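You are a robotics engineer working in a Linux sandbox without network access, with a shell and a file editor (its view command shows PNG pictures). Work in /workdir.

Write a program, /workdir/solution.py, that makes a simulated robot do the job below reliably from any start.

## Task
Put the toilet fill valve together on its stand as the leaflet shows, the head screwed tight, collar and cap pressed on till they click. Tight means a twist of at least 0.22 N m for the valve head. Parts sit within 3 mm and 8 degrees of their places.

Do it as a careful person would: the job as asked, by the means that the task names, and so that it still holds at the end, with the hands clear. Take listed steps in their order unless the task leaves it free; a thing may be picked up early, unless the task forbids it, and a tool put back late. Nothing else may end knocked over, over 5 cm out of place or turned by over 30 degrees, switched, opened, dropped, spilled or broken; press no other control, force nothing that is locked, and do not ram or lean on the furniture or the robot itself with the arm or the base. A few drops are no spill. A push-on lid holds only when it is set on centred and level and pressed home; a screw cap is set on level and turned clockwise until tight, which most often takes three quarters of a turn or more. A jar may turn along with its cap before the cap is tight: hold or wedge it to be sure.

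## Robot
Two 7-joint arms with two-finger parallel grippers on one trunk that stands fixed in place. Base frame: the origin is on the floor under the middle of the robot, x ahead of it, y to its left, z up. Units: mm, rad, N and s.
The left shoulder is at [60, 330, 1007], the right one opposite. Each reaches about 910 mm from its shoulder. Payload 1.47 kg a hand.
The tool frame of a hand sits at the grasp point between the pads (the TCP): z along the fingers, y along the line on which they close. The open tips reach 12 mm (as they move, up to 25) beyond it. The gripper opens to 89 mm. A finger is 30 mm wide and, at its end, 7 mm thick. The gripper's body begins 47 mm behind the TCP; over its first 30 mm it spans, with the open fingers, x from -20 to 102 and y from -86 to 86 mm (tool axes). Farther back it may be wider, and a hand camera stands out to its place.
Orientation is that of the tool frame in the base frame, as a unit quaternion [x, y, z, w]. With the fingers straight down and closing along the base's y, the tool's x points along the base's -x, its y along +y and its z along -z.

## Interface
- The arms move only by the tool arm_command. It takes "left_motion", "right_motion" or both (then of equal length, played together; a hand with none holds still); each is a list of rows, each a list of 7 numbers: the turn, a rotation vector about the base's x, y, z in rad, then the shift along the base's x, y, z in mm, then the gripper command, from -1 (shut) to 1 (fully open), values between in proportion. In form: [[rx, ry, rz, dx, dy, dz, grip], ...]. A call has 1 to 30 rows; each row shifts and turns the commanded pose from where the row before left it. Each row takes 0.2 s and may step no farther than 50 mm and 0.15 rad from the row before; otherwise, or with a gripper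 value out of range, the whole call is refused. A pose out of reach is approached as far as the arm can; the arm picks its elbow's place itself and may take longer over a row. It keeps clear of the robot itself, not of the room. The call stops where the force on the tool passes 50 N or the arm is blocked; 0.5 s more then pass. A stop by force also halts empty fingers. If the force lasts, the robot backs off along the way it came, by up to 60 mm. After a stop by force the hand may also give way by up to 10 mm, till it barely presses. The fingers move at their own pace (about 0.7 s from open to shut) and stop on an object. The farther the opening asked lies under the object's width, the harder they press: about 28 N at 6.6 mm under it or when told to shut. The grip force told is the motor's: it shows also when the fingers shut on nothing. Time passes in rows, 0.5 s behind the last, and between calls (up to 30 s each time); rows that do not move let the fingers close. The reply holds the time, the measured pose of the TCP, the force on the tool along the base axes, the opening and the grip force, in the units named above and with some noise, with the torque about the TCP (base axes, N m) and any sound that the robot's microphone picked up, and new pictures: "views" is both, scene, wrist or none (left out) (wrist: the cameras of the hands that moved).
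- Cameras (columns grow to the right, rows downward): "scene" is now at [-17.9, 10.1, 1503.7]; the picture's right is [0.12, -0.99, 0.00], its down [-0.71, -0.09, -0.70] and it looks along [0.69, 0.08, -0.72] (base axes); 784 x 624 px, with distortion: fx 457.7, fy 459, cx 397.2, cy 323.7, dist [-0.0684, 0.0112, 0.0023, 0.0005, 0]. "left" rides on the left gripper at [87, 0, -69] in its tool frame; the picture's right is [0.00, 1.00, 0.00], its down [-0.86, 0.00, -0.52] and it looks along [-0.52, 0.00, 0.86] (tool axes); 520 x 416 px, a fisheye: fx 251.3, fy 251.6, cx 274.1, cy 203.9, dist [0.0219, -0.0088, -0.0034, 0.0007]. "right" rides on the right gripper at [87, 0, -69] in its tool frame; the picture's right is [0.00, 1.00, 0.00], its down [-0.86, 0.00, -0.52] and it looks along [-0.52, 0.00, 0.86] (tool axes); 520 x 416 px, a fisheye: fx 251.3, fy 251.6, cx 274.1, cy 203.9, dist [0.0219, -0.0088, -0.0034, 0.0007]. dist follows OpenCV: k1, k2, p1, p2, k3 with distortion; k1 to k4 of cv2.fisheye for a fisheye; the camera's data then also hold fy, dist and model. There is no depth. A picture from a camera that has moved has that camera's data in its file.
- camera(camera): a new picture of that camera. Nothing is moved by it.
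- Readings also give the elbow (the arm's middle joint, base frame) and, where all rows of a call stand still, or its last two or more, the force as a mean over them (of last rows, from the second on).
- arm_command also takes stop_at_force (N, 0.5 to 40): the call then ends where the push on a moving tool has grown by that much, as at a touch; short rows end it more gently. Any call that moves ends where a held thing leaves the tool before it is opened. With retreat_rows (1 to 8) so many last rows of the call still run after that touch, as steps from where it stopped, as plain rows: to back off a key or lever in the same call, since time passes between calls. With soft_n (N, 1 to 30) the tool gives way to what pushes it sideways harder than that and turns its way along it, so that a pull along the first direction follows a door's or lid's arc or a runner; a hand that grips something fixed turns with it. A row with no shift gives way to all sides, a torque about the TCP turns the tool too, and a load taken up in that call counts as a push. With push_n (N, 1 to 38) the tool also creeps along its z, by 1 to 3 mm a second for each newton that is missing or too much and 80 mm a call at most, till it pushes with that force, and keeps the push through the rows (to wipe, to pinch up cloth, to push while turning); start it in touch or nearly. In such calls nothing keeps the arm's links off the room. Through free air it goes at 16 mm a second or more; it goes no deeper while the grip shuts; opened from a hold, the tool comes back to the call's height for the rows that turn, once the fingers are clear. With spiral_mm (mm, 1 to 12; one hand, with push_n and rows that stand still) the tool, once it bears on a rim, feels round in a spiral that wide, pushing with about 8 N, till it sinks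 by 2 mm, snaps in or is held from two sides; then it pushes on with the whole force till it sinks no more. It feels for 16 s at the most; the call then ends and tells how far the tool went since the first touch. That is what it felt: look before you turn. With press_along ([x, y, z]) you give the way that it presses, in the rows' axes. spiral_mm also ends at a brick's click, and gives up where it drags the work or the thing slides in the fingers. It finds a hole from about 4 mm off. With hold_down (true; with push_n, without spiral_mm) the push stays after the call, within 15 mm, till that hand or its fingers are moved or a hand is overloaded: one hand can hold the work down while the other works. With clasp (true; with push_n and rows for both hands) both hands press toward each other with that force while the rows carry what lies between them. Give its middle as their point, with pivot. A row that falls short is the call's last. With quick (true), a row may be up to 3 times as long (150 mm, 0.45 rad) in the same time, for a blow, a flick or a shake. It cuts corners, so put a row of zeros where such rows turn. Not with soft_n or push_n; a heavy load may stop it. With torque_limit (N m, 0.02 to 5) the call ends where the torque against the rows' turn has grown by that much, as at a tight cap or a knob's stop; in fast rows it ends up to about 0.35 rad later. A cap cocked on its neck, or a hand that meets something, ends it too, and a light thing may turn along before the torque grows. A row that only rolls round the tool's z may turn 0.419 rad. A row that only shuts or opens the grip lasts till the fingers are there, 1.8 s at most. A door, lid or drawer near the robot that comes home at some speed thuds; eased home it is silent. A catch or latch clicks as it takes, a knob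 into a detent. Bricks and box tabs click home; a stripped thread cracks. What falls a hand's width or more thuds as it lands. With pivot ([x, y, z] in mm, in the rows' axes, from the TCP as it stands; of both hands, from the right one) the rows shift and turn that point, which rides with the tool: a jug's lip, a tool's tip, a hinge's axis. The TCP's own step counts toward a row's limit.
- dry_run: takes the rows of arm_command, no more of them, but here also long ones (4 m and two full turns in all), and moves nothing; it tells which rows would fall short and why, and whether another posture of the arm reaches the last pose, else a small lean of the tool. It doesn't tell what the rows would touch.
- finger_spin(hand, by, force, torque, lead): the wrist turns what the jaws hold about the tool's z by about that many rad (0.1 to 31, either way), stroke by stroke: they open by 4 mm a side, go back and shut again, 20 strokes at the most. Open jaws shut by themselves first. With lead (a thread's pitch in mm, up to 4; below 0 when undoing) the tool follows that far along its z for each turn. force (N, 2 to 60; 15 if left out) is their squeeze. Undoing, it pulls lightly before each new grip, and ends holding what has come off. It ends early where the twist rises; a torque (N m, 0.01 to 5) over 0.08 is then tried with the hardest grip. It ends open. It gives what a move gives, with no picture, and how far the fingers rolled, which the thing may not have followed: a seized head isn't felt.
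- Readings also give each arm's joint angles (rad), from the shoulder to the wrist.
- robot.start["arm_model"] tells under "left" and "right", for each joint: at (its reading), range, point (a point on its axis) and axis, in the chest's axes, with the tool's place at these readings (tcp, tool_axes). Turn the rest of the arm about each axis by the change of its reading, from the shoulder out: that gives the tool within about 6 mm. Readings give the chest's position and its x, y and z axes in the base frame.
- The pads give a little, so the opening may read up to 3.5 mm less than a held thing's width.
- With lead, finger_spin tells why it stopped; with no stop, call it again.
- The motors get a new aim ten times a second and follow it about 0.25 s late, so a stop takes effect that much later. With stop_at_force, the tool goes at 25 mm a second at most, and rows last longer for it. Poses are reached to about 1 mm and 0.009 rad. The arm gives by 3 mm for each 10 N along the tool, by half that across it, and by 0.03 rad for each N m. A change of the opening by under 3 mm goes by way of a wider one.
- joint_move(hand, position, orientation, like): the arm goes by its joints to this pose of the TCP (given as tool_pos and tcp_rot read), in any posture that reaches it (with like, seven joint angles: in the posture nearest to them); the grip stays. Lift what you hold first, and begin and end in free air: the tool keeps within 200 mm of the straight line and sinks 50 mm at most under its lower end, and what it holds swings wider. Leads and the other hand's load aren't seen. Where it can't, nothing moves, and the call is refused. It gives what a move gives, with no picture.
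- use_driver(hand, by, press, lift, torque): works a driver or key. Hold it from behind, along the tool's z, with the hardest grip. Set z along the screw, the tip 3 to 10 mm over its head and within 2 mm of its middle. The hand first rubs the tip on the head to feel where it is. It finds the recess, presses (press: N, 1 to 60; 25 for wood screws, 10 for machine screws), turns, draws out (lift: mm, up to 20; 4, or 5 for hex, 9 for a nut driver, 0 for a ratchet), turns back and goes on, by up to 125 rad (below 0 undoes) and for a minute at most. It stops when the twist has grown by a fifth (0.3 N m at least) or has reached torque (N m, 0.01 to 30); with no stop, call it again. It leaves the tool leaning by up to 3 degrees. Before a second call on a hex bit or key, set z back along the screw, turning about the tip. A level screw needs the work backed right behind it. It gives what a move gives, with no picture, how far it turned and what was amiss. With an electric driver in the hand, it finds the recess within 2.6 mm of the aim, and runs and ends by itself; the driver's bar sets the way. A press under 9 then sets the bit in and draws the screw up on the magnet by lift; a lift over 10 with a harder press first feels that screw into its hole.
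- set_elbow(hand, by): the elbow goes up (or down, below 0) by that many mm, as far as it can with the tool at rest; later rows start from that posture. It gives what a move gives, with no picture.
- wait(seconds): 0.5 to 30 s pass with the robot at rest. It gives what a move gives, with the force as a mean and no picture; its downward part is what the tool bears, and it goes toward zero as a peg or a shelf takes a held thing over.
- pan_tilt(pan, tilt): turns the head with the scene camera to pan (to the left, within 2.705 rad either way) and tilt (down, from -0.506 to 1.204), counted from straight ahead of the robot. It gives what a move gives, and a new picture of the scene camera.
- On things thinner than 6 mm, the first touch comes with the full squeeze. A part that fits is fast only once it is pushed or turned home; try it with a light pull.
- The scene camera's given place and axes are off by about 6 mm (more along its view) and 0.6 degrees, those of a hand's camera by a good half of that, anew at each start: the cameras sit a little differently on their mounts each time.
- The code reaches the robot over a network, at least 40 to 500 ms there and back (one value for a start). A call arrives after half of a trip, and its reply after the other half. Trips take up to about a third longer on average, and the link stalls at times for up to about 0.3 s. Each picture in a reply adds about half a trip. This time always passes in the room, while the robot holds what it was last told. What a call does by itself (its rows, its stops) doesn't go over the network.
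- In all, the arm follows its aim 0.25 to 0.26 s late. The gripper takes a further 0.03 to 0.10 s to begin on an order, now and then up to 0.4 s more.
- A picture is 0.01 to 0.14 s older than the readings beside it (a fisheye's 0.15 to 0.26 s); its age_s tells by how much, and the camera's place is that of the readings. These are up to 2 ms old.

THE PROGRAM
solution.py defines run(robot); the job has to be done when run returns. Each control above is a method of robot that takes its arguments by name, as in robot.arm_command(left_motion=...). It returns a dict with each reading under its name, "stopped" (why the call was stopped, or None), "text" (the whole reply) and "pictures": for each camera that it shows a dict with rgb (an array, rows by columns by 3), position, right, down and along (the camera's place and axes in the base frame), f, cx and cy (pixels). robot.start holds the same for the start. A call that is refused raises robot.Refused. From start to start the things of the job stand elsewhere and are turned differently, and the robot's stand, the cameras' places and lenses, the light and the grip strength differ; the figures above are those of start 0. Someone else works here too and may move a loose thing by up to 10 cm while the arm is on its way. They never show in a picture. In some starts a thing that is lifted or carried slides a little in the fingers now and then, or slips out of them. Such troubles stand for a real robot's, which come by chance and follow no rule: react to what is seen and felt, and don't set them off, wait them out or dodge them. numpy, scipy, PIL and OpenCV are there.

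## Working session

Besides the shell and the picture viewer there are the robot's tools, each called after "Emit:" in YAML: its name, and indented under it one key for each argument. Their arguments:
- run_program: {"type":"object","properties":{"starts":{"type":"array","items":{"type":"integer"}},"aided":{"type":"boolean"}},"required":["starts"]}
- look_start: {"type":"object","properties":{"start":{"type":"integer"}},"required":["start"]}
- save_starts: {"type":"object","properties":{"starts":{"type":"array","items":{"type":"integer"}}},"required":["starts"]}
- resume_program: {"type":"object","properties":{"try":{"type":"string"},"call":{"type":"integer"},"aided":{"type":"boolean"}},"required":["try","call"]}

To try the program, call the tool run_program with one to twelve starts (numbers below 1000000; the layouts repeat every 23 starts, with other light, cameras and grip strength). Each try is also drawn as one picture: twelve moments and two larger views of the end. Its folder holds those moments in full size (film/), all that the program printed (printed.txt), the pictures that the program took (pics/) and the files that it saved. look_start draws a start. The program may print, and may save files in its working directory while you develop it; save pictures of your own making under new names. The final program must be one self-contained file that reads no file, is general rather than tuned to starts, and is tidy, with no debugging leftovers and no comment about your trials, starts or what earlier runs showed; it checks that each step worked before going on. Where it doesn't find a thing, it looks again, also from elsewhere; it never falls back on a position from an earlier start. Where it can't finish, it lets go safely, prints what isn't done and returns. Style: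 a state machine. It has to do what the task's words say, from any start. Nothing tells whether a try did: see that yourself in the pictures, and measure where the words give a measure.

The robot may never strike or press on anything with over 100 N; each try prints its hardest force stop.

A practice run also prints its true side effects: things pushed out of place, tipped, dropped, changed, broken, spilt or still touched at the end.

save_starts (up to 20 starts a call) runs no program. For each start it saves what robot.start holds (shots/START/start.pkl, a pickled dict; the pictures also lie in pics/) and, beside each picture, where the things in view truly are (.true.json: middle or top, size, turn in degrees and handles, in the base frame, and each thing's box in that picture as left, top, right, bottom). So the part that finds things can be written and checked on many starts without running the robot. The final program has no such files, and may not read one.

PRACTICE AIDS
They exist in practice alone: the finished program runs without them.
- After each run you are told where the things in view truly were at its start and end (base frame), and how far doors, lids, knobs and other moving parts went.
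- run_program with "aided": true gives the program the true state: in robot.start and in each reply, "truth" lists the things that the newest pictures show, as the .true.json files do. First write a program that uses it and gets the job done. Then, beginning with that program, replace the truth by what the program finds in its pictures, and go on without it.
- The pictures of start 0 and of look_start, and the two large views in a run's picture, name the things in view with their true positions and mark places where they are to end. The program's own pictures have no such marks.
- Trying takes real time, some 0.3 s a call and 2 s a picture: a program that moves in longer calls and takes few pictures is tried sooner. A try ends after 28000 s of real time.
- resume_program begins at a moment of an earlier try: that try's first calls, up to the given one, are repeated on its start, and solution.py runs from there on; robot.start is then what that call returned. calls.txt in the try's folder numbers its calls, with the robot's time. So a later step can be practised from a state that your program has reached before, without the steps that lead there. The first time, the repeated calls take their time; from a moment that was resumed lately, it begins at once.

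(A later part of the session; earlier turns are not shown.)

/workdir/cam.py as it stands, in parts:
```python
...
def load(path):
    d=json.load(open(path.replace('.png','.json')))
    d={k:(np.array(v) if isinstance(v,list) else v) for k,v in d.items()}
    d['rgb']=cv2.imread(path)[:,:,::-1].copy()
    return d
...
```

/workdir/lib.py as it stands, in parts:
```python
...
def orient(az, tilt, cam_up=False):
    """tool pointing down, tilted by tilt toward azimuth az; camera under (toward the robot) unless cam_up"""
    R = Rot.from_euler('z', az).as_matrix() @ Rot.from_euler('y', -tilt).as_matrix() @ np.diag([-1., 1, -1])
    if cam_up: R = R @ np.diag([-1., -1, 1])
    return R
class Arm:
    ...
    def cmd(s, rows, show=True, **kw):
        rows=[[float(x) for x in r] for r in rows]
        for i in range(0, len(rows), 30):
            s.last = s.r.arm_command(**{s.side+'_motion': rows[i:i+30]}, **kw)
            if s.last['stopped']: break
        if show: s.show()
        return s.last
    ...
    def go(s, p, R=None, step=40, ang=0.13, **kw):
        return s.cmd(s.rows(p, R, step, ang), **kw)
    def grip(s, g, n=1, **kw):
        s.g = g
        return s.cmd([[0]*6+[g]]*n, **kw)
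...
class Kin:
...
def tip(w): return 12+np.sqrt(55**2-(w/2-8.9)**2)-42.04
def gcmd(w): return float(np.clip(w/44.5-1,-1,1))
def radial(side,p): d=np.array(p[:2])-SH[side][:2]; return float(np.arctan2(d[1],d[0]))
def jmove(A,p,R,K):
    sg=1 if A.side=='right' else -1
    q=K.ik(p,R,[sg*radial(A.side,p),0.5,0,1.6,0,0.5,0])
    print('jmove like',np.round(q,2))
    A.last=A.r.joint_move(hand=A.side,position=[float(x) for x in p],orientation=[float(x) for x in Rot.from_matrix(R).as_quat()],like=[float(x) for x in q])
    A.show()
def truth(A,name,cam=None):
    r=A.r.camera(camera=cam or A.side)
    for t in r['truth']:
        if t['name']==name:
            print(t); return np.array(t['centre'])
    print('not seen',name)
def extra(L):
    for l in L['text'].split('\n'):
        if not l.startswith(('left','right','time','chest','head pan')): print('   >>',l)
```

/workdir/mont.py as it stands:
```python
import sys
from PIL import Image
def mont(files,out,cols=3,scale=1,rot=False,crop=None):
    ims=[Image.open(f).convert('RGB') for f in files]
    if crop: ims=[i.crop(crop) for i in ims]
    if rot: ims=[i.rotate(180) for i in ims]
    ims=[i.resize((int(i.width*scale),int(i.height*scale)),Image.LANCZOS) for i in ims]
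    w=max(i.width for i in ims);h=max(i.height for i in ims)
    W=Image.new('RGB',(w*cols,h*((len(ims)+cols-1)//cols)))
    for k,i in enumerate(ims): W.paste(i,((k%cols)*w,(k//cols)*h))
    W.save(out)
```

Emit:
run_program:
  starts: [2]
  aided: true

```text
start 2: the program ran to its end; ended at 61 s after 41 calls; force stops 0; side effects: fv collar is still touched; picture: runs/006_start2/film.png
truly, at the start (base frame, mm): valve stand middle [702.0, 113.0, 822.0], turned -1.0 degrees; cone washer middle [706.0, 323.0, 747.0], turned -12.0 degrees; float cup middle [582.0, 18.0, 765.0], turned 82.0 degrees; inlet filter middle [559.0, 99.0, 755.0], turned -14.0 degrees; valve seal middle [701.0, -86.0, 749.0], turned -101.0 degrees; lock collar middle [618.0, 297.0, 748.0], turned -138.0 degrees; valve head middle [616.0, -201.0, 757.0], turned -174.0 degrees; valve cap middle [856.0, -80.0, 754.0], turned 126.0 degrees; filter holder middle [595.0, -65.0, 748.0], turned -90.0 degrees
truly, at the end (base frame, mm): valve stand middle [701.0, 113.0, 822.0], turned -1.0 degrees; cone washer middle [701.0, 114.0, 767.0], turned -31.0 degrees; float cup middle [582.0, 18.0, 765.0], turned 82.0 degrees; inlet filter middle [559.0, 99.0, 755.0], turned -14.0 degrees; valve seal middle [701.0, -86.0, 749.0], turned -101.0 degrees; lock collar middle [701.0, 113.0, 783.0], turned -154.0 degrees; valve head middle [616.0, -201.0, 757.0], turned -174.0 degrees; valve cap middle [856.0, -80.0, 754.0], turned 126.0 degrees; filter holder middle [595.0, -65.0, 748.0], turned -90.0 degrees; leaflet middle [884.0, 321.0, 873.0], turned -93.0 degrees
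.1 j=[0.058, 1.011, 0.005, 2.3, -0.007, -1.426, -0.002] stop=None {}
t=44.3 left p=[611.4, 294.5, 763.0] q=[0.809, -0.026, 0.587, 0.021] F=[0.4, 0.3, 0.0] T=[-0.02, 0.01, 0.0] w=38.2 gf=27.5 j=[0.058, 1.011, 0.005, 2.302, -0.007, -1.426, -0.002] stop=None {}
t=45.6 left p=[611.4, 296.6, 812.9] q=[0.808, -0.023, 0.589, 0.019] F=[0.4, 0.5, -0.3] T=[-0.01, 0.0, 0.0] w=38.2 gf=27.8 j=[0.056, 0.834, 0.005, 2.41, 0.002, -1.361, 0.0] stop=None {}
t=47.3 left p=[614.0, 293.7, 965.4] q=[0.808, -0.028, 0.589, 0.017] F=[-0.3, -0.2, 0.4] T=[-0.01, 0.01, -0.01] w=38.2 gf=28.0 j=[0.059, 0.265, 0.009, 2.595, 0.005, -0.979, -0.01] stop=None {}
{'name': 'valve stand', 'centre': [701.0, 113.0, 822.0], 'size': [116.0, 116.0, 165.0], 'yaw': -1.0, 'tilt': 0, 'foot_top_z': [740.0, 905.0]}
t=50.1 left p=[690.9, 118.4, 957.9] q=[0.797, -0.128, 0.583, 0.096] F=[-0.4, -0.9, 0.6] T=[0.0, -0.01, 0.01] w=38.2 gf=27.7 j=[0.229, 0.518, 0.119, 2.182, 0.038, -0.82, -0.075] stop=None {}
{'name': 'valve stand', 'centre': [701.0, 113.0, 822.0], 'size': [116.0, 116.0, 165.0], 'yaw': -1.0, 'tilt': 0, 'foot_top_z': [740.0, 905.0]}
{'name': 'lock collar', 'centre': [701.0, 115.0, 943.0], 'size': [40.0, 40.0, 16.0], 'yaw': -153.0, 'tilt': 0, 'foot_top_z': [934.0, 951.0]}
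t=52.4 left p=[690.4, 116.2, 932.9] q=[0.797, -0.133, 0.581, 0.094] F=[0.0, 0.1, -1.2] T=[-0.02, 0.01, 0.0] w=38.2 gf=28.3 j=[0.232, 0.585, 0.117, 2.168, 0.028, -0.867, -0.082] stop=None {}
t=53.3 left p=[691.6, 115.2, 932.7] q=[0.797, -0.133, 0.581, 0.094] F=[0.3, 0.2, -0.1] T=[0.01, -0.04, 0.01] w=38.2 gf=27.7 j=[0.234, 0.586, 0.115, 2.162, 0.03, -0.864, -0.084] stop=None {}
t=55.7 left p=[692.0, 117.1, 902.9] q=[0.796, -0.132, 0.582, 0.099] F=[-0.2, -1.5, 0.1] T=[-0.02, 0.0, 0.01] w=38.2 gf=28.7 j=[0.227, 0.675, 0.115, 2.136, 0.01, -0.93, -0.075] stop=None {}
t=61.3 left p=[691.1, 116.4, 797.6] q=[0.795, -0.131, 0.584, 0.099] F=[-1.0, -0.9, 0.8] T=[-0.02, -0.03, 0.01] w=38.2 gf=27.9 j=[0.241, 0.995, 0.101, 1.981, -0.009, -1.096, -0.082] stop=stopped in row 20 (left hand): the force on the tool changed by as much as was asked; the commanded pose now lies on the row's line, as far along as the tool got {}
   >> heard: snap
   >> stopped in row 20 (left hand): the force on the tool changed by as much as was asked; the commanded pose now lies on the row's line, as far along as the tool got
[{'name': 'lock collar', 'centre': [701.0, 113.0, 783.0], 'size': [40.0, 40.0, 16.0], 'yaw': -154.0, 'tilt': 0, 'foot_top_z': [775.0, 791.0]}]
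```

```bash
cd /workdir; cat $(ls -d runs/* | tail -1)/printed.txt | sed 's/ q=\[[^]]*\]//' | cut -c1-260 | head -30
```

```text
jmove like [ 0.08 -0.33  0.    2.37 -0.03  0.8   0.09]
t=3.7 left p=[499.8, 300.2, 1000.5] F=[0.6, 0.2, -0.2] T=[0.0, -0.01, -0.01] w=88.8 gf=0.0 j=[0.077, -0.325, 0.0, 2.37, -0.033, 0.801, 0.093] stop=None {}
jmove like [ 0.01  0.6   0.    2.31  0.   -1.03 -0.  ]
t=6.7 left p=[680.2, 322.6, 900.0] F=[-0.4, -0.3, 0.0] T=[0.03, -0.01, 0.0] w=88.8 gf=0.1 j=[0.017, 0.6, -0.007, 2.313, -0.002, -1.031, 0.002] stop=None {}
{'name': 'cone washer', 'centre': [706.0, 323.0, 747.0], 'size': [44.0, 44.0, 14.0], 'yaw': -12.0, 'tilt': 0, 'foot_top_z': [740.0, 754.0]}
t=7.9 left p=[695.7, 321.9, 912.9] F=[-0.4, 0.2, 0.4] T=[-0.02, 0.03, 0.02] w=64.3 gf=0.0 j=[0.014, 0.585, -0.003, 2.267, -0.005, -0.972, 0.01] stop=None {}
t=9.2 left p=[695.3, 324.8, 814.7] F=[-0.2, -0.2, 0.9] T=[0.0, -0.01, 0.01] w=64.3 gf=0.0 j=[0.014, 0.895, -0.007, 2.133, -0.002, -1.148, 0.005] stop=None {}
{'name': 'cone washer', 'centre': [706.0, 323.0, 747.0], 'size': [44.0, 44.0, 14.0], 'yaw': -12.0, 'tilt': 0, 'foot_top_z': [740.0, 754.0]}
t=10.4 left p=[696.8, 322.0, 779.3] F=[0.2, 0.0, 0.0] T=[0.0, -0.04, 0.02] w=64.3 gf=0.0 j=[0.019, 1.012, -0.003, 2.056, 0.007, -1.189, 0.002] stop=None {}
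t=12.3 left p=[696.3, 322.3, 767.3] F=[0.2, 0.3, -0.4] T=[-0.03, -0.02, -0.04] w=64.3 gf=0.0 j=[0.017, 1.047, -0.003, 2.033, 0.007, -1.197, 0.002] stop=stopped in row 6 (left hand): the force on the tool changed by as much as was asked; the commanded pose now 
   >> stopped in row 6 (left hand): the force on the tool changed by as much as was asked; the commanded pose now lies on the row's line, as far along as the tool got
t=13.3 left p=[696.3, 322.0, 766.4] F=[1.4, -2.0, 5.7] T=[0.04, 0.51, 0.15] w=64.3 gf=0.0 j=[0.016, 1.044, -0.003, 2.035, -0.002, -1.189, 0.005] stop=None {}
t=15.2 left p=[696.1, 324.2, 766.3] F=[3.1, -0.5, 6.3] T=[0.19, -0.86, 0.02] w=42.8 gf=27.7 j=[0.014, 1.044, -0.007, 2.037, 0.0, -1.187, 0.005] stop=None {}
t=16.4 left p=[695.3, 322.1, 808.1] F=[-0.1, -0.1, 1.2] T=[-0.01, 0.01, 0.03] w=42.8 gf=27.7 j=[0.016, 0.922, -0.003, 2.117, 0.002, -1.164, 0.007] stop=None {}
t=18.2 left p=[697.1, 324.9, 961.9] F=[0.1, 0.2, -0.4] T=[-0.02, -0.04, 0.01] w=42.8 gf=27.3 j=[0.014, 0.442, -0.007, 2.295, -0.003, -0.855, 0.002] stop=None {}
{'name': 'valve stand', 'centre': [702.0, 113.0, 822.0], 'size': [116.0, 116.0, 165.0], 'yaw': -1.0, 'tilt': 0, 'foot_top_z': [740.0, 905.0]}
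t=20.4 left p=[692.8, 114.6, 958.7] F=[0.3, -0.1, -0.7] T=[0.0, -0.02, -0.01] w=42.8 gf=27.7 j=[0.229, 0.522, 0.119, 2.171, 0.024, -0.81, -0.072] stop=None {}
{'name': 'valve stand', 'centre': [702.0, 113.0, 822.0], 'size': [116.0, 116.0, 165.0], 'yaw': -1.0, 'tilt': 0, 'foot_top_z': [740.0, 905.0]}
{'name': 'cone washer', 'centre': [702.0, 112.0, 940.0], 'size': [44.0, 44.0, 14.0], 'yaw': -31.0, 'tilt': 1, 'foot_top_z': [932.0, 947.0]}
t=21.8 left p=[692.7, 116.3, 932.1] F=[-0.1, 0.3, 0.7] T=[0.01, 0.01, 0.0] w=42.8 gf=27.4 j=[0.227, 0.593, 0.115, 2.157, 0.014, -0.869, -0.072] stop=None {}
t=22.8 left p=[692.5, 116.4, 933.9] F=[-1.0, 0.0, 0.0] T=[0.02, 0.01, 0.0] w=42.8 gf=27.6 j=[0.241, 0.585, 0.11, 2.161, 0.04, -0.859, -0.087] stop=None {}
t=25.2 left p=[691.5, 116.0, 902.1] F=[1.0, -0.8, 0.2] T=[-0.01, -0.03, -0.02] w=42.8 gf=27.0 j=[0.239, 0.675, 0.11, 2.136, 0.03, -0.927, -0.08] stop=None {}
t=31.1 left p=[691.8, 117.2, 786.2] F=[-0.3, 0.2, 0.7] T=[-0.02, -0.05, -0.01] w=42.8 gf=27.7 j=[0.25, 1.026, 0.094, 1.96, 0.002, -1.101, -0.084] stop=stopped in row 22 (left hand): the force on the tool changed by as much as was asked; the commanded pose now 
   >> stopped in row 22 (left hand): the force on the tool changed by as much as was asked; the commanded pose now lies on the row's line, as far along as the tool got
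[{'name': 'cone washer', 'centre': [701.0, 114.0, 767.0], 'size': [44.0, 44.0, 14.0], 'yaw': -31.0, 'tilt': 1, 'foot_top_z': [760.0, 774.0]}]
t=32.4 left p=[691.6, 117.4, 785.8] F=[0.5, -0.6, -0.3] T=[-0.01, 0.01, -0.01] w=63.7 gf=0.1 j=[0.25, 1.026, 0.094, 1.96, 0.002, -1.101, -0.084] stop=None {}
t=33.6 left p=[635.8, 137.2, 806.1] F=[0.5, -0.5, 0.4] T=[0.02, 0.01, 0.01] w=63.7 gf=0.1 j=[0.237, 0.899, 0.096, 2.217, -0.002, -1.23, -0.079] stop=None {}
t=35.2 left p=[634.2, 137.5, 953.1] F=[-0.2, 0.6, -0.5] T=[0.02, -0.02, -0.04] w=63.7 gf=0.0 j=[0.211, 0.407, 0.12, 2.409, 0.005, -0.929, -0.051] stop=None {}
{'name': 'lock collar', 'centre': [622.0, 295.0, 748.0], 'size': [40.0, 40.0, 16.0], 'yaw': -138.0, 'tilt': 0, 'foot_top_z': [740.0, 756.0]}
t=37.2 left p=[611.3, 293.5, 915.0] F=[-0.3, -0.5, -0.2] T=[0.05, 0.0, 0.01] w=58.4 gf=0.0 j=[0.059, 0.449, 0.007, 2.567, 0.002, -1.133, -0.002] stop=None {}
```

```bash
cd /workdir; cat runs/006_start2/printed.txt | sed 's/ q=\[[^]]*\]//' | cut -c1-200 | sed -n 31,40p; ls runs/006_start2/pics/*.png | xargs -n1 basename | tr '\n' ' '; python3 -c "
from mont import *
import glob
f=sorted(glob.glob('runs/006_start2/pics/*left.png'))[1:]
mont(f,'m.png',5,0.75)
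"
```

```text
t=38.5 left p=[612.4, 297.1, 814.7] F=[0.0, -0.7, 0.0] T=[-0.02, -0.03, 0.0] w=58.4 gf=0.0 j=[0.052, 0.829, 0.002, 2.409, -0.01, -1.356, 0.0] stop=None {}
{'name': 'lock collar', 'centre': [622.0, 295.0, 748.0], 'size': [40.0, 40.0, 16.0], 'yaw': -138.0, 'tilt': 0, 'foot_top_z': [740.0, 756.0]}
t=39.7 left p=[613.6, 295.0, 779.8] F=[-1.2, -0.9, 0.0] T=[-0.02, -0.01, 0.01] w=58.4 gf=0.1 j=[0.063, 0.96, 0.005, 2.328, 0.009, -1.412, -0.009] stop=None {}
t=41.5 left p=[613.5, 295.5, 767.3] F=[0.0, -0.3, 0.9] T=[0.02, -0.03, 0.01] w=58.4 gf=0.0 j=[0.061, 1.004, 0.005, 2.302, 0.009, -1.426, -0.009] stop=stopped in row 6 (left hand): the force on the too
   >> stopped in row 6 (left hand): the force on the tool changed by as much as was asked; the commanded pose now lies on the row's line, as far along as the tool got
t=42.4 left p=[611.5, 294.4, 763.0] F=[0.1, -1.0, 0.7] T=[-0.02, 0.0, 0.0] w=58.4 gf=0.1 j=[0.058, 1.011, 0.005, 2.3, -0.007, -1.426, -0.002] stop=None {}
t=44.3 left p=[611.4, 294.5, 763.0] F=[0.4, 0.3, 0.0] T=[-0.02, 0.01, 0.0] w=38.2 gf=27.5 j=[0.058, 1.011, 0.005, 2.302, -0.007, -1.426, -0.002] stop=None {}
t=45.6 left p=[611.4, 296.6, 812.9] F=[0.4, 0.5, -0.3] T=[-0.01, 0.0, 0.0] w=38.2 gf=27.8 j=[0.056, 0.834, 0.005, 2.41, 0.002, -1.361, 0.0] stop=None {}
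t=47.3 left p=[614.0, 293.7, 965.4] F=[-0.3, -0.2, 0.4] T=[-0.01, 0.01, -0.01] w=38.2 gf=28.0 j=[0.059, 0.265, 0.009, 2.595, 0.005, -0.979, -0.01] stop=None {}
{'name': 'valve stand', 'centre': [701.0, 113.0, 822.0], 'size': [116.0, 116.0, 165.0], 'yaw': -1.0, 'tilt': 0, 'foot_top_z': [740.0, 905.0]}
000_left.png 000_right.png 000_scene.png 004_left.png 007_left.png 011_left.png 012_left.png 013_left.png 016_left.png 018_left.png 019_left.png 021_left.png 022_left.png 024_left.png 026_left.png 027_left.png 029_scene.png 032_left.png 036_left.png 037_left.png 038_left.png 041_left.png 043_left.png 044_left.png 047_left.png 048_left.png 049_left.png 
```

View /workdir/m.png

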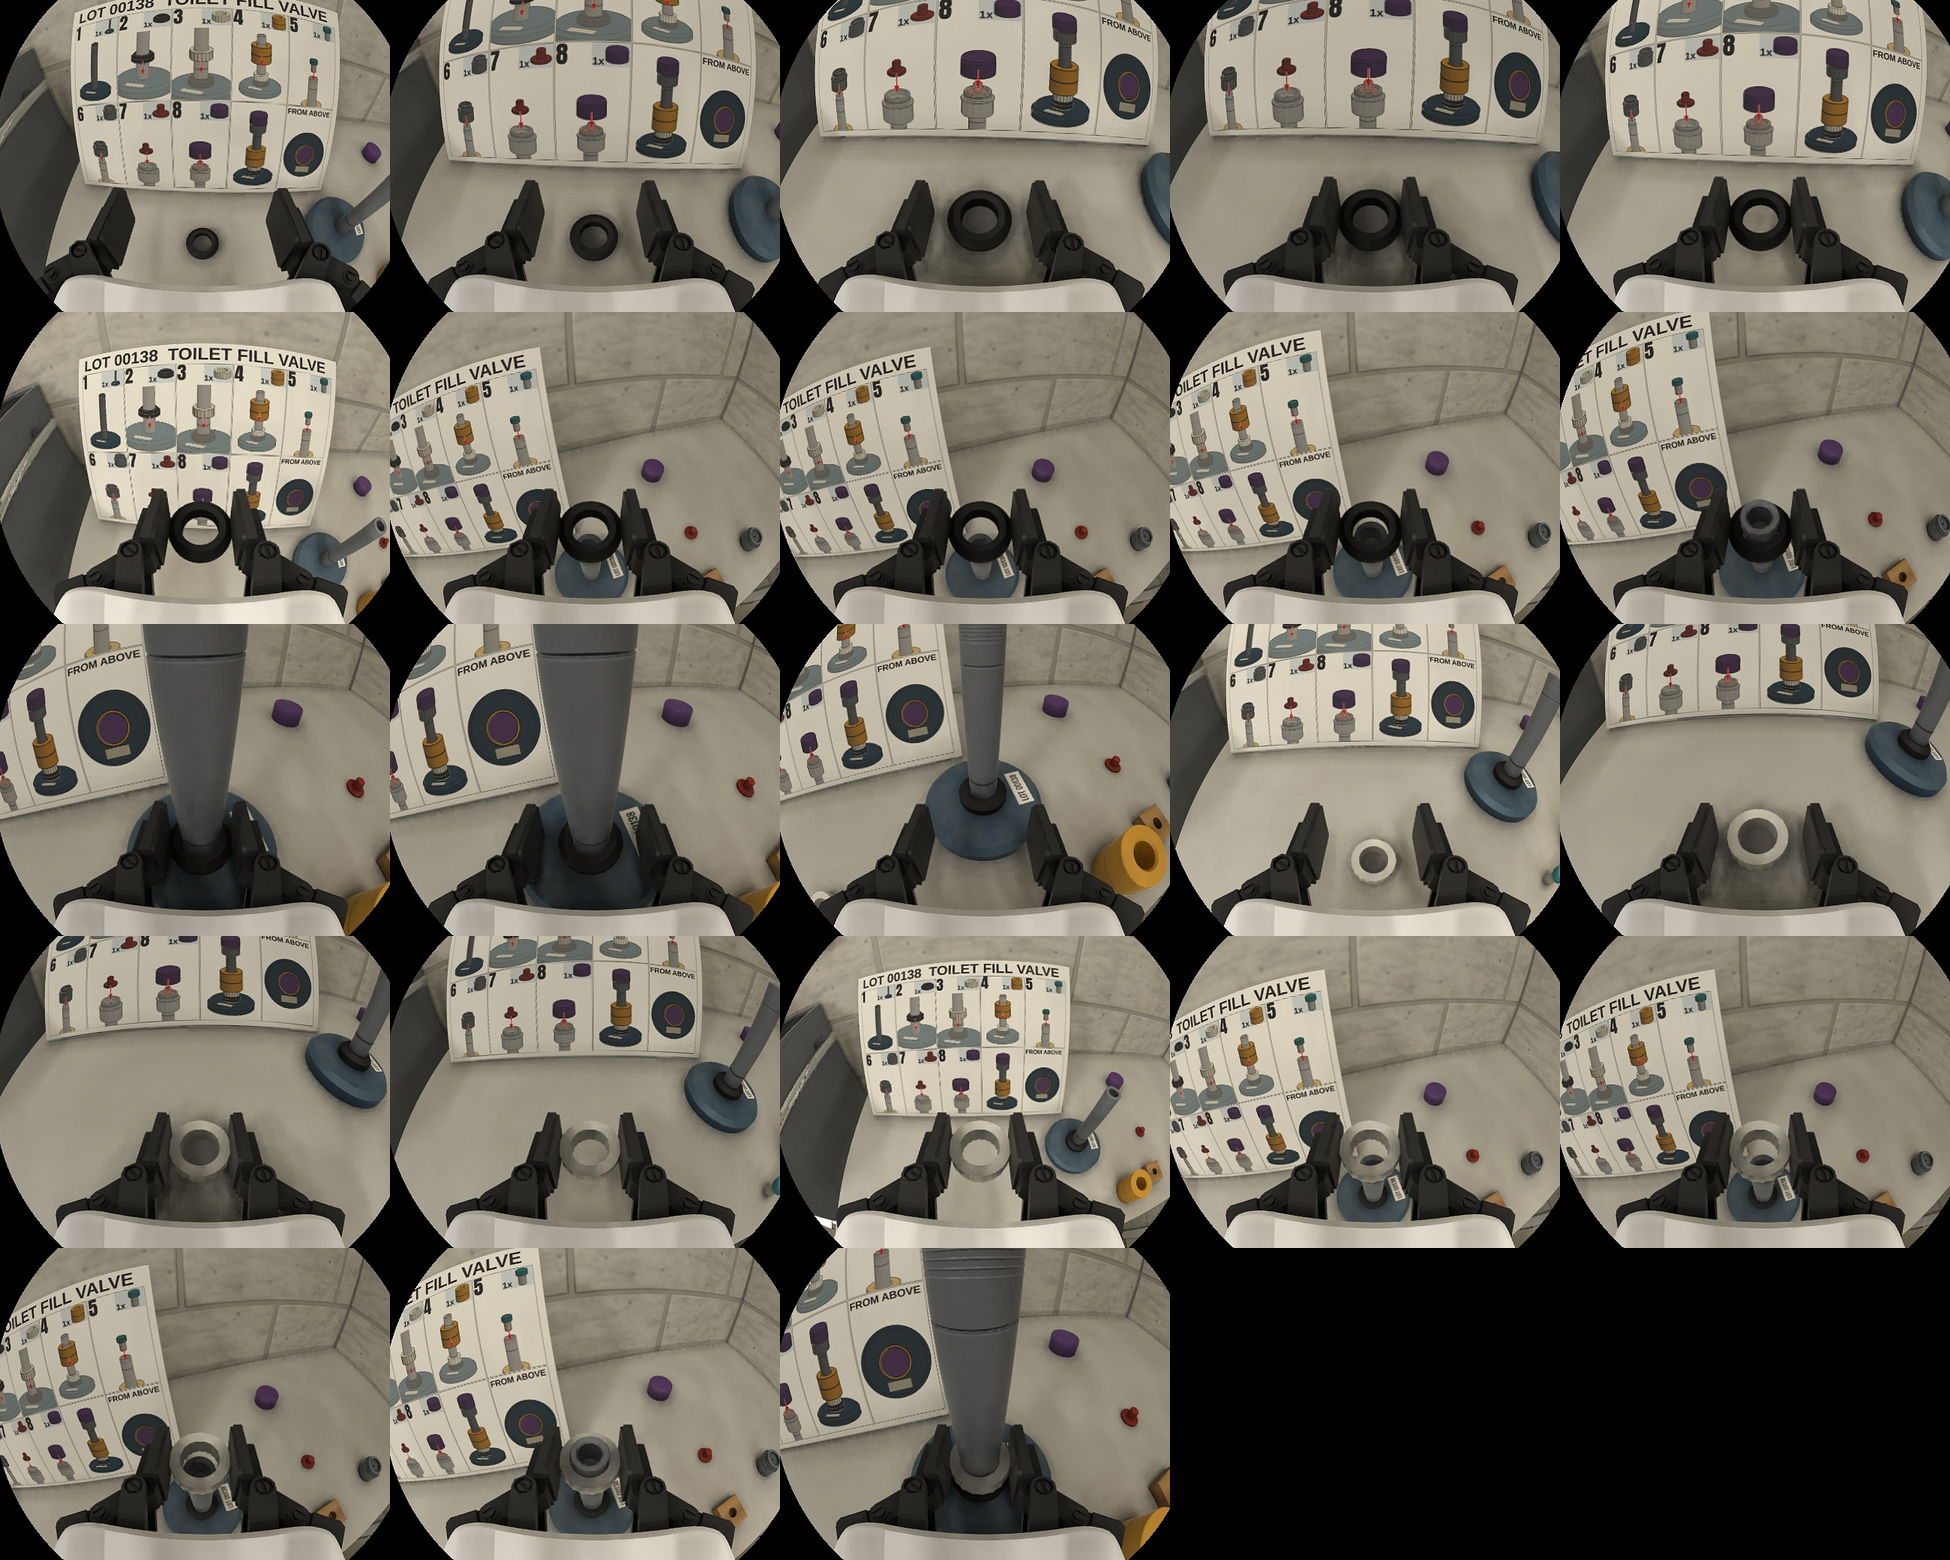

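```bash
cd /workdir; cat >> lib.py <<'EOF'
def pickplace(A,K,name,p,w,th,zlow,off,ztop,zend,force=6,daz=0,release=True,paz=0):
    """zlow: height of the finger corner over the table; ztop: where part's foot meets the rim; zend: foot's final height"""
    az=radial(A.side,p)+daz; R=orient(az,th,True); u=np.array([np.cos(az),np.sin(az),0])
    h=zlow+tip(w)*np.cos(th)+15*np.sin(th)
    jmove(A,np.r_[p[:2],1000]-u*off,R,K)
    A.g=gcmd(w+20)
    A.go(np.r_[p[:2],740+h+50]-u*off,R)
    p=truth(A,name)
    g=np.r_[p[:2],740+h]-u*off
    A.go(g+[0,0,25],R)
    A.go(g,R,step=5,stop_at_force=5); extra(A.last)
    A.grip(-1,views='wrist')
    print('grasp at',A.p-g)
    A.go(g+[0,0,50],R,views='wrist')
    A.go(g+[0,0,ztop-740+40],R)
    s=truth(A,'valve stand')
    if s is None: s=truth(A,'valve stand','scene')
    az=radial(A.side,s)+paz; R=orient(az,th,True); u=np.array([np.cos(az),np.sin(az),0])
    A.go(np.r_[s[:2],ztop+h+25]-u*off,R)
    s=truth(A,'valve stand')
    c=np.array([t for t in A.r.camera(camera=A.side)['truth'] if t['name']==name][0]['centre'])
    t=np.r_[(A.p+s-c)[:2],ztop+h]
    A.go(t+[0,0,5],R,views='wrist')
    A.go(np.r_[t[:2],zend+h-6],R,step=5,stop_at_force=force,views='wrist'); extra(A.last)
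    print('foot at',A.p[2]-h,[t for t in A.last['truth'] if t['name']==name])
    if release:
        A.grip(gcmd(w+20),views='wrist'); extra(A.last)
        A.go(A.p-u*60+[0,0,20],R,views='wrist')
        print([t for t in A.last['truth'] if t['name']==name])
        A.go(np.r_[A.p[:2],1000],R)
EOF
cat > solution.py <<'EOF'
import sys; sys.path.insert(0,'/workdir')
from lib import *
def run(robot):
    st=pickle.load(open('/workdir/shots/2/start.pkl','rb'))
    print(robot.start.keys())
    L=Arm(robot,'left'); KL=Kin(st,'left')
    A=Arm(robot,'right'); K=Kin(st,'right')
    L.g=-1
    L.go(L.p+[0,0,4],None,step=1,stop_at_force=6); extra(L.last)
    L.go(L.p-[0,0,8],None,step=1,stop_at_force=15); extra(L.last)
    L.grip(gcmd(60))
    L.go(L.p+[-55,20,20],None,views='wrist'); print(L.last['truth'])
    L.go(L.p+[0,0,180],None)
    jmove(L,[450,400,1050],orient(0,0.3,True),KL)
    jmove(A,[500,-200,1020],orient(0.3,0.3,True),K)
    pickplace(A,K,'float cup',np.array([582,18,765.]),54,1.26,22,8,905,791)
    pickplace(A,K,'inlet filter',np.array([559,99,755.]),19,1.0,20,10,905,886)
    pickplace(A,K,'valve head',np.array([616,-201,757.]),44,1.0,6,5,916,890,release=False)
EOF
```

```text
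(no output)
```

Emit:
resume_program:
  try: "runs/006_start2"
  call: 41
  aided: true

```text
start 2: the program ran to its end; ended at 142 s after 55 calls; force stops 0; side effects: fv head is still touched; picture: runs/007_start2/film.png
truly, at the start (base frame, mm): valve stand middle [702.0, 113.0, 822.0], turned -1.0 degrees; cone washer middle [706.0, 323.0, 747.0], turned -12.0 degrees; float cup middle [582.0, 18.0, 765.0], turned 82.0 degrees; inlet filter middle [559.0, 99.0, 755.0], turned -14.0 degrees; valve seal middle [701.0, -86.0, 749.0], turned -101.0 degrees; lock collar middle [618.0, 297.0, 748.0], turned -138.0 degrees; valve head middle [616.0, -201.0, 757.0], turned -174.0 degrees; valve cap middle [856.0, -80.0, 754.0], turned 126.0 degrees; filter holder middle [595.0, -65.0, 748.0], turned -90.0 degrees
truly, at the end (base frame, mm): valve stand middle [701.0, 113.0, 822.0], turned -1.0 degrees; cone washer middle [701.0, 114.0, 767.0], turned -31.0 degrees; float cup middle [700.0, 114.0, 816.0], turned 81.0 degrees; valve seal middle [701.0, -86.0, 749.0], turned -101.0 degrees; lock collar middle [701.0, 113.0, 783.0], turned -153.0 degrees; valve head middle [700.0, 116.0, 922.0], turned -154.0 degrees; valve cap middle [856.0, -80.0, 754.0], turned 126.0 degrees; filter holder middle [595.0, -65.0, 748.0], turned -90.0 degrees; leaflet middle [884.0, 321.0, 873.0], turned -93.0 degrees
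}
{'name': 'valve head', 'centre': [616.0, -201.0, 757.0], 'size': [47.0, 47.0, 34.0], 'yaw': -174.0, 'tilt': 0, 'foot_top_z': [740.0, 774.0]}
t=128.4 right p=[610.9, -203.3, 797.0] q=[0.872, 0.098, 0.476, -0.056] F=[0.0, -0.2, 0.3] T=[-0.03, 0.0, 0.0] w=63.7 gf=0.0 j=[0.211, 0.668, 0.012, 2.426, -0.005, -0.953, -0.003] stop=None {}
t=130.3 right p=[611.8, -203.4, 770.6] q=[0.872, 0.101, 0.476, -0.053] F=[0.1, -0.2, 0.3] T=[0.0, -0.02, -0.03] w=63.7 gf=0.1 j=[0.216, 0.761, 0.009, 2.381, 0.002, -1.0, -0.012] stop=None {}
t=131.9 right p=[611.6, -203.3, 771.0] q=[0.872, 0.1, 0.476, -0.053] F=[-0.9, -0.9, -0.8] T=[0.01, 0.01, 0.0] w=45.8 gf=28.0 j=[0.216, 0.761, 0.01, 2.382, 0.0, -1.0, -0.01] stop=None {}
grasp at [ 0.47062379 -1.1699452  -0.25278314]
t=133.1 right p=[610.2, -202.3, 820.3] q=[0.872, 0.101, 0.476, -0.054] F=[0.0, 0.2, -0.7] T=[0.0, -0.02, -0.04] w=45.8 gf=27.7 j=[0.218, 0.581, 0.012, 2.459, 0.005, -0.897, -0.012] stop=None {}
t=135.0 right p=[609.8, -201.9, 989.6] q=[0.872, 0.1, 0.476, -0.053] F=[0.3, -0.8, 0.2] T=[0.0, -0.03, 0.03] w=45.8 gf=28.1 j=[0.213, 0.021, 0.019, 2.522, 0.012, -0.4, -0.012] stop=None {}
{'name': 'valve stand', 'centre': [701.0, 113.0, 822.0], 'size': [116.0, 116.0, 165.0], 'yaw': -1.0, 'tilt': 0, 'foot_top_z': [740.0, 905.0]}
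t=137.9 right p=[698.6, 106.3, 969.0] q=[0.838, 0.262, 0.457, -0.144] F=[-0.4, 0.5, -0.9] T=[0.0, 0.02, -0.02] w=45.8 gf=27.9 j=[0.592, 0.646, 0.044, 1.653, 0.201, -0.157, -0.206] stop=None {}
{'name': 'valve stand', 'centre': [701.0, 113.0, 822.0], 'size': [116.0, 116.0, 165.0], 'yaw': -1.0, 'tilt': 0, 'foot_top_z': [740.0, 905.0]}
t=139.6 right p=[697.8, 110.8, 952.4] q=[0.837, 0.262, 0.459, -0.143] F=[-0.9, -0.6, -0.6] T=[0.03, -0.02, -0.03] w=45.8 gf=28.2 j=[0.602, 0.682, 0.04, 1.648, 0.201, -0.194, -0.204] stop=None {}
t=141.8 right p=[695.6, 113.0, 935.8] q=[0.837, 0.262, 0.459, -0.143] F=[-0.1, -0.7, 0.5] T=[0.01, 0.01, -0.02] w=45.8 gf=27.7 j=[0.606, 0.71, 0.044, 1.651, 0.197, -0.227, -0.201] stop=stopped in row 7 (right hand): the force on the tool changed by as much as was asked; the commanded pose now lies on the row's line, as far along as the tool got {}
   >> stopped in row 7 (right hand): the force on the tool changed by as much as was asked; the commanded pose now lies on the row's line, as far along as the tool got
foot at 904.5472168587144 [{'name': 'valve head', 'centre': [700.0, 116.0, 922.0], 'size': [47.0, 47.0, 34.0], 'yaw': -154.0, 'tilt': 1, 'foot_top_z': [905.0, 939.0]}]
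```

```bash
cd /workdir; cat > last.sh <<'EOF'
cat $(ls -d runs/* | tail -1)/printed.txt | sed 's/ q=\[[^]]*\]//; s/the force on the tool changed.*//; s/ stop=None {}//' | cut -c1-${1:-220}
EOF
bash last.sh
```

```text
dict_keys(['stopped', 'text', 'time', 'left_tool_pos', 'left_tcp_rot', 'left_force', 'left_wrist_torque', 'left_grip_width', 'left_gripper_force', 'left_joint angles', 'left_elbow', 'right_tool_pos', 'right_tcp_rot', 'ri
t=63.2 left p=[691.1, 116.6, 797.8] F=[0.4, -2.2, -0.1] T=[-0.03, -0.03, -0.01] w=38.3 gf=27.6 j=[0.243, 0.988, 0.101, 1.984, 0.0, -1.087, -0.084] stop=stopped in row 4 (left hand): 
   >> stopped in row 4 (left hand): 
t=65.9 left p=[691.0, 116.6, 797.7] F=[-0.5, -1.0, 1.6] T=[-0.02, 0.0, -0.04] w=38.3 gf=27.9 j=[0.243, 0.991, 0.101, 1.983, 0.0, -1.091, -0.084] stop=stopped in row 8 (left hand): 
   >> stopped in row 8 (left hand): 
t=67.2 left p=[691.6, 117.7, 797.3] F=[-0.2, 0.9, -0.6] T=[-0.03, 0.0, 0.0] w=59.5 gf=0.0 j=[0.241, 0.991, 0.101, 1.983, -0.002, -1.089, -0.082]
t=68.3 left p=[636.5, 138.0, 816.0] F=[0.0, -0.1, 0.3] T=[0.03, -0.02, 0.01] w=59.5 gf=0.0 j=[0.227, 0.866, 0.103, 2.236, -0.007, -1.215, -0.077]
[{'name': 'valve stand', 'centre': [701.0, 113.0, 822.0], 'size': [116.0, 116.0, 165.0], 'yaw': -1.0, 'tilt': 0, 'foot_top_z': [740.0, 905.0]}, {'name': 'cone washer', 'centre': [701.0, 114.0, 767.0], 'size': [44.0, 44.0
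t=70.1 left p=[633.8, 135.0, 994.4] F=[-1.0, 0.1, 0.2] T=[0.01, -0.02, -0.03] w=59.5 gf=0.1 j=[0.209, 0.281, 0.136, 2.421, 0.033, -0.817, -0.049]
jmove like [-0.21 -0.51  0.    2.38  0.07  0.99 -0.24]
t=73.1 left p=[449.9, 400.7, 1050.1] F=[-0.2, 0.3, 0.3] T=[0.01, -0.01, 0.0] w=59.5 gf=0.1 j=[-0.209, -0.515, 0.0, 2.377, 0.073, 0.986, -0.241]
jmove like [ 0.29 -0.28  0.    2.27  0.01  0.85 -0.02]
t=77.0 right p=[499.9, -199.9, 1020.2] F=[-0.5, 0.1, 0.1] T=[0.0, 0.0, 0.03] w=88.6 gf=0.1 j=[0.257, -0.281, 0.028, 2.274, 0.017, 0.848, -0.023]
jmove like [ 0.59  0.29  0.    2.37  0.   -0.78 -0.  ]
t=79.7 right p=[575.7, 13.7, 1000.2] F=[-0.1, 1.1, -0.2] T=[-0.01, 0.03, 0.0] w=88.6 gf=0.1 j=[0.567, 0.293, 0.026, 2.37, 0.012, -0.778, -0.017]
t=81.5 right p=[573.8, 11.7, 832.0] F=[0.3, 0.6, 0.1] T=[0.01, -0.01, -0.02] w=73.7 gf=0.0 j=[0.559, 0.824, 0.033, 2.227, 0.0, -1.175, -0.024]
{'name': 'float cup', 'centre': [582.0, 18.0, 765.0], 'size': [55.0, 55.0, 50.0], 'yaw': 82.0, 'tilt': 0, 'foot_top_z': [740.0, 790.0]}
t=82.7 right p=[574.2, 13.0, 808.3] F=[-0.4, 0.1, 0.1] T=[-0.01, 0.0, -0.01] w=73.7 gf=0.1 j=[0.559, 0.897, 0.035, 2.183, 0.0, -1.197, -0.023]
t=84.6 right p=[576.5, 16.0, 784.5] F=[-0.1, 0.3, -0.2] T=[0.0, 0.02, 0.03] w=73.7 gf=0.0 j=[0.56, 0.977, 0.035, 2.124, 0.0, -1.218, -0.026]
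t=86.4 right p=[576.1, 16.2, 784.5] F=[0.4, -0.7, 0.2] T=[-0.03, -0.04, 0.0] w=53.7 gf=28.1 j=[0.564, 0.976, 0.033, 2.126, 0.005, -1.216, -0.033]
grasp at [0.75640235 2.63760157 1.52235448]
t=87.6 right p=[575.8, 13.3, 833.8] F=[0.6, -0.7, -0.1] T=[0.01, -0.03, 0.0] w=53.7 gf=27.1 j=[0.571, 0.815, 0.017, 2.224, -0.002, -1.157, -0.01]
t=89.2 right p=[577.1, 13.0, 984.6] F=[-0.4, 0.3, -0.4] T=[-0.02, -0.01, -0.01] w=53.7 gf=27.8 j=[0.552, 0.34, 0.031, 2.365, -0.01, -0.824, -0.01]
{'name': 'valve stand', 'centre': [701.0, 113.0, 822.0], 'size': [116.0, 116.0, 165.0], 'yaw': -1.0, 'tilt': 0, 'foot_top_z': [740.0, 905.0]}
t=91.0 right p=[697.0, 107.1, 972.9] F=[0.5, 0.6, -0.5] T=[0.01, 0.05, 0.04] w=53.7 gf=27.5 j=[0.585, 0.737, 0.031, 1.71, 0.03, -0.571, -0.037]
{'name': 'valve stand', 'centre': [701.0, 113.0, 822.0], 'size': [116.0, 116.0, 165.0], 'yaw': -1.0, 'tilt': 0, 'foot_top_z': [740.0, 905.0]}
t=92.5 right p=[695.1, 109.5, 953.7] F=[-0.4, 1.2, -0.5] T=[-0.02, 0.03, -0.02] w=53.7 gf=28.0 j=[0.576, 0.777, 0.042, 1.705, 0.005, -0.602, -0.035]
t=98.8 right p=[694.7, 110.5, 835.0] F=[3.1, -1.2, 1.1] T=[0.02, 0.08, -0.04] w=53.7 gf=27.6 j=[0.592, 1.068, 0.033, 1.574, 0.028, -0.757, -0.047] stop=stopped in row 26 (right hand): 
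   >> stopped in row 26 (right hand): 
foot at 792.0223544782376 [{'name': 'float cup', 'centre': [700.0, 114.0, 816.0], 'size': [55.0, 55.0, 50.0], 'yaw': 82.0, 'tilt': 0, 'foot_top_z': [791.0, 841.0]}]
t=100.0 right p=[692.8, 112.3, 835.0] F=[0.0, -0.6, -0.6] T=[-0.02, -0.01, 0.03] w=74.5 gf=0.1 j=[0.595, 1.066, 0.035, 1.576, 0.028, -0.756, -0.047]
t=101.2 right p=[644.0, 78.4, 854.6] F=[-0.7, 0.2, -0.2] T=[-0.02, 0.01, 0.0] w=74.5 gf=0.0 j=[0.586, 0.887, 0.04, 1.89, 0.028, -0.892, -0.045]
[{'name': 'float cup', 'centre': [700.0, 114.0, 816.0], 'size': [55.0, 55.0, 50.0], 'yaw': 81.0, 'tilt': 0, 'foot_top_z': [791.0, 841.0]}]
t=102.8 right p=[643.2, 76.6, 999.4] F=[0.0, 0.0, -0.3] T=[0.0, -0.02, 0.02] w=74.5 gf=0.1 j=[0.569, 0.518, 0.056, 2.004, 0.026, -0.642, -0.045]
jmove like [ 0.71  0.23  0.    2.2   0.   -0.29 -0.  ]
t=104.1 right p=[551.1, 92.2, 1000.3] F=[0.0, 0.5, -0.6] T=[-0.02, 0.02, -0.02] w=74.5 gf=0.1 j=[0.661, 0.232, 0.068, 2.206, 0.084, -0.304, -0.087]
t=105.8 right p=[550.0, 92.9, 835.7] F=[0.0, -0.5, -0.5] T=[-0.01, 0.01, 0.0] w=39.2 gf=0.1 j=[0.707, 0.654, 0.007, 2.176, 0.005, -0.688, -0.005]
{'name': 'inlet filter', 'centre': [559.0, 99.0, 755.0], 'size': [21.0, 21.0, 29.0], 'yaw': -14.0, 'tilt': 0, 'foot_top_z': [740.0, 769.0]}
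t=107.0 right p=[552.3, 93.9, 811.3] F=[0.5, 0.3, -0.3] T=[0.02, -0.04, 0.01] w=39.2 gf=0.0 j=[0.705, 0.731, 0.009, 2.14, 0.003, -0.73, -0.007]
t=109.0 right p=[551.8, 91.1, 787.0] F=[-0.2, 0.3, -0.6] T=[0.02, 0.04, -0.02] w=39.2 gf=0.0 j=[0.698, 0.801, 0.009, 2.115, -0.002, -0.773, -0.007]
t=110.1 right p=[551.8, 91.1, 787.0] F=[0.7, -0.3, 0.0] T=[-0.02, -0.04, 0.03] w=20.4 gf=27.8 j=[0.698, 0.801, 0.009, 2.115, -0.002, -0.773, -0.007]
grasp at [ 0.38290361 -1.38083036  0.89375799]
t=111.3 right p=[552.0, 93.6, 836.4] F=[-0.4, -0.4, -0.1] T=[0.01, -0.05, -0.02] w=20.4 gf=28.0 j=[0.702, 0.654, 0.012, 2.169, 0.007, -0.679, -0.01]
t=112.9 right p=[549.1, 90.3, 992.3] F=[0.0, -0.3, -0.3] T=[0.02, -0.01, -0.01] w=20.4 gf=27.9 j=[0.696, 0.239, 0.017, 2.222, 0.019, -0.319, -0.017]
{'name': 'valve stand', 'centre': [701.0, 113.0, 822.0], 'size': [116.0, 116.0, 165.0], 'yaw': -1.0, 'tilt': 0, 'foot_top_z': [740.0, 905.0]}
t=114.9 right p=[694.3, 107.6, 975.0] F=[-0.2, -0.1, -0.1] T=[0.02, 0.04, 0.01] w=20.4 gf=28.5 j=[0.597, 0.627, 0.009, 1.67, 0.002, -0.155, -0.009]
{'name': 'valve stand', 'centre': [701.0, 113.0, 822.0], 'size': [116.0, 116.0, 165.0], 'yaw': -1.0, 'tilt': 0, 'foot_top_z': [740.0, 905.0]}
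t=116.5 right p=[692.1, 107.1, 955.9] F=[0.4, 0.1, -0.8] T=[0.0, -0.03, -0.03] w=20.4 gf=27.7 j=[0.618, 0.653, -0.014, 1.688, 0.012, -0.199, 0.0]
t=118.8 right p=[692.4, 106.7, 933.2] F=[-0.1, -0.4, 0.9] T=[0.01, 0.05, 0.0] w=20.4 gf=28.2 j=[0.616, 0.698, -0.012, 1.689, 0.014, -0.251, -0.002] stop=stopped in row 6 (right hand): 
   >> stopped in row 6 (right hand): 
foot at 887.0937579881173 [{'name': 'inlet filter', 'centre': [701.0, 113.0, 900.0], 'size': [21.0, 21.0, 29.0], 'yaw': -22.0, 'tilt': 0, 'foot_top_z': [885.0, 914.0]}]
t=120.0 right p=[692.5, 106.5, 933.1] F=[0.2, 0.0, -0.1] T=[0.0, -0.03, -0.03] w=38.4 gf=0.0 j=[0.597, 0.698, 0.009, 1.689, 0.0, -0.251, -0.005]
t=121.2 right p=[642.8, 73.9, 952.2] F=[0.3, 0.4, 0.2] T=[0.03, -0.03, 0.06] w=38.4 gf=0.0 j=[0.609, 0.494, -0.002, 1.97, 0.007, -0.319, -0.007]
[{'name': 'inlet filter', 'centre': [701.0, 113.0, 899.0], 'size': [21.0, 21.0, 29.0], 'yaw': -22.0, 'tilt': 0, 'foot_top_z': [885.0, 914.0]}]
t=122.4 right p=[642.4, 74.2, 1001.9] F=[0.4, -0.6, -0.1] T=[0.0, 0.03, 0.01] w=38.4 gf=0.0 j=[0.648, 0.398, -0.038, 1.951, 0.026, -0.208, -0.009]
jmove like [ 0.23 -0.    0.    2.51  0.   -0.37 -0.  ]
t=124.7 right p=[611.4, -200.9, 1000.2] F=[-0.3, 0.0, -0.4] T=[-0.03, -0.03, -0.01] w=38.4 gf=0.0 j=[0.33, 0.002, -0.094, 2.508, 0.019, -0.37, -0.017]
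t=127.2 right p=[610.5, -200.1, 821.2] F=[-0.3, 0.5, -0.9] T=[0.0, -0.03, 0.01] w=63.7 gf=0.1 j=[0.218, 0.579, 0.014, 2.459, 0.005, -0.895, -0.003]
{'name': 'valve head', 'centre': [616.0, -201.0, 757.0], 'size': [47.0, 47.0, 34.0], 'yaw': -174.0, 'tilt': 0, 'foot_top_z': [740.0, 774.0]}
t=128.4 right p=[610.9, -203.3, 797.0] F=[0.0, -0.2, 0.3] T=[-0.03, 0.0, 0.0] w=63.7 gf=0.0 j=[0.211, 0.668, 0.012, 2.426, -0.005, -0.953, -0.003]
t=130.3 right p=[611.8, -203.4, 770.6] F=[0.1, -0.2, 0.3] T=[0.0, -0.02, -0.03] w=63.7 gf=0.1 j=[0.216, 0.761, 0.009, 2.381, 0.002, -1.0, -0.012]
t=131.9 right p=[611.6, -203.3, 771.0] F=[-0.9, -0.9, -0.8] T=[0.01, 0.01, 0.0] w=45.8 gf=28.0 j=[0.216, 0.761, 0.01, 2.382, 0.0, -1.0, -0.01]
grasp at [ 0.47062379 -1.1699452  -0.25278314]
t=133.1 right p=[610.2, -202.3, 820.3] F=[0.0, 0.2, -0.7] T=[0.0, -0.02, -0.04] w=45.8 gf=27.7 j=[0.218, 0.581, 0.012, 2.459, 0.005, -0.897, -0.012]
t=135.0 right p=[609.8, -201.9, 989.6] F=[0.3, -0.8, 0.2] T=[0.0, -0.03, 0.03] w=45.8 gf=28.1 j=[0.213, 0.021, 0.019, 2.522, 0.012, -0.4, -0.012]
{'name': 'valve stand', 'centre': [701.0, 113.0, 822.0], 'size': [116.0, 116.0, 165.0], 'yaw': -1.0, 'tilt': 0, 'foot_top_z': [740.0, 905.0]}
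t=137.9 right p=[698.6, 106.3, 969.0] F=[-0.4, 0.5, -0.9] T=[0.0, 0.02, -0.02] w=45.8 gf=27.9 j=[0.592, 0.646, 0.044, 1.653, 0.201, -0.157, -0.206]
{'name': 'valve stand', 'centre': [701.0, 113.0, 822.0], 'size': [116.0, 116.0, 165.0], 'yaw': -1.0, 'tilt': 0, 'foot_top_z': [740.0, 905.0]}
t=139.6 right p=[697.8, 110.8, 952.4] F=[-0.9, -0.6, -0.6] T=[0.03, -0.02, -0.03] w=45.8 gf=28.2 j=[0.602, 0.682, 0.04, 1.648, 0.201, -0.194, -0.204]
t=141.8 right p=[695.6, 113.0, 935.8] F=[-0.1, -0.7, 0.5] T=[0.01, 0.01, -0.02] w=45.8 gf=27.7 j=[0.606, 0.71, 0.044, 1.651, 0.197, -0.227, -0.201] stop=stopped in row 7 (right hand): 
   >> stopped in row 7 (right hand): 
foot at 904.5472168587144 [{'name': 'valve head', 'centre': [700.0, 116.0, 922.0], 'size': [47.0, 47.0, 34.0], 'yaw': -154.0, 'tilt': 1, 'foot_top_z': [905.0, 939.0]}]
```

```bash
cd /workdir; cat > solution.py <<'EOF'
import sys; sys.path.insert(0,'/workdir')
from lib import *
def run(robot):
    st=pickle.load(open('/workdir/shots/2/start.pkl','rb'))
    A=Arm(robot,'right'); K=Kin(st,'right'); A.g=-1
    def hd():
        r=robot.camera(camera='right')
        print([(t['name'],t['centre'],t['yaw'],t['tilt']) for t in r['truth'] if t['name'] in('valve head','valve stand')])
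    p0=A.p
    A.cmd([[0,0,0,0,0,4,-1]])
    A.cmd([[0,0,0,1,-2.5,0,-1]]); hd()
    A.cmd([[0,0,0,0,0,-2,-1]]*12,stop_at_force=6); extra(A.last); hd()
    A.cmd([[0,0,0,0,0,0,-1]]*3,push_n=8,spiral_mm=4,press_along=[0,0,-1]); extra(A.last); hd()
    az=radial('right',[701,113]); u=np.array([np.cos(az),np.sin(az),0])
    for k in range(2):
        A.cmd([[0,0,-0.06,0,0,0,-1]]*4,pivot=[float(x) for x in u*5],push_n=5,press_along=[0,0,-1],torque_limit=0.3); extra(A.last); hd()
        az-=0.24;  u=np.array([np.cos(az),np.sin(az),0])
EOF
```

```text
(no output)
```

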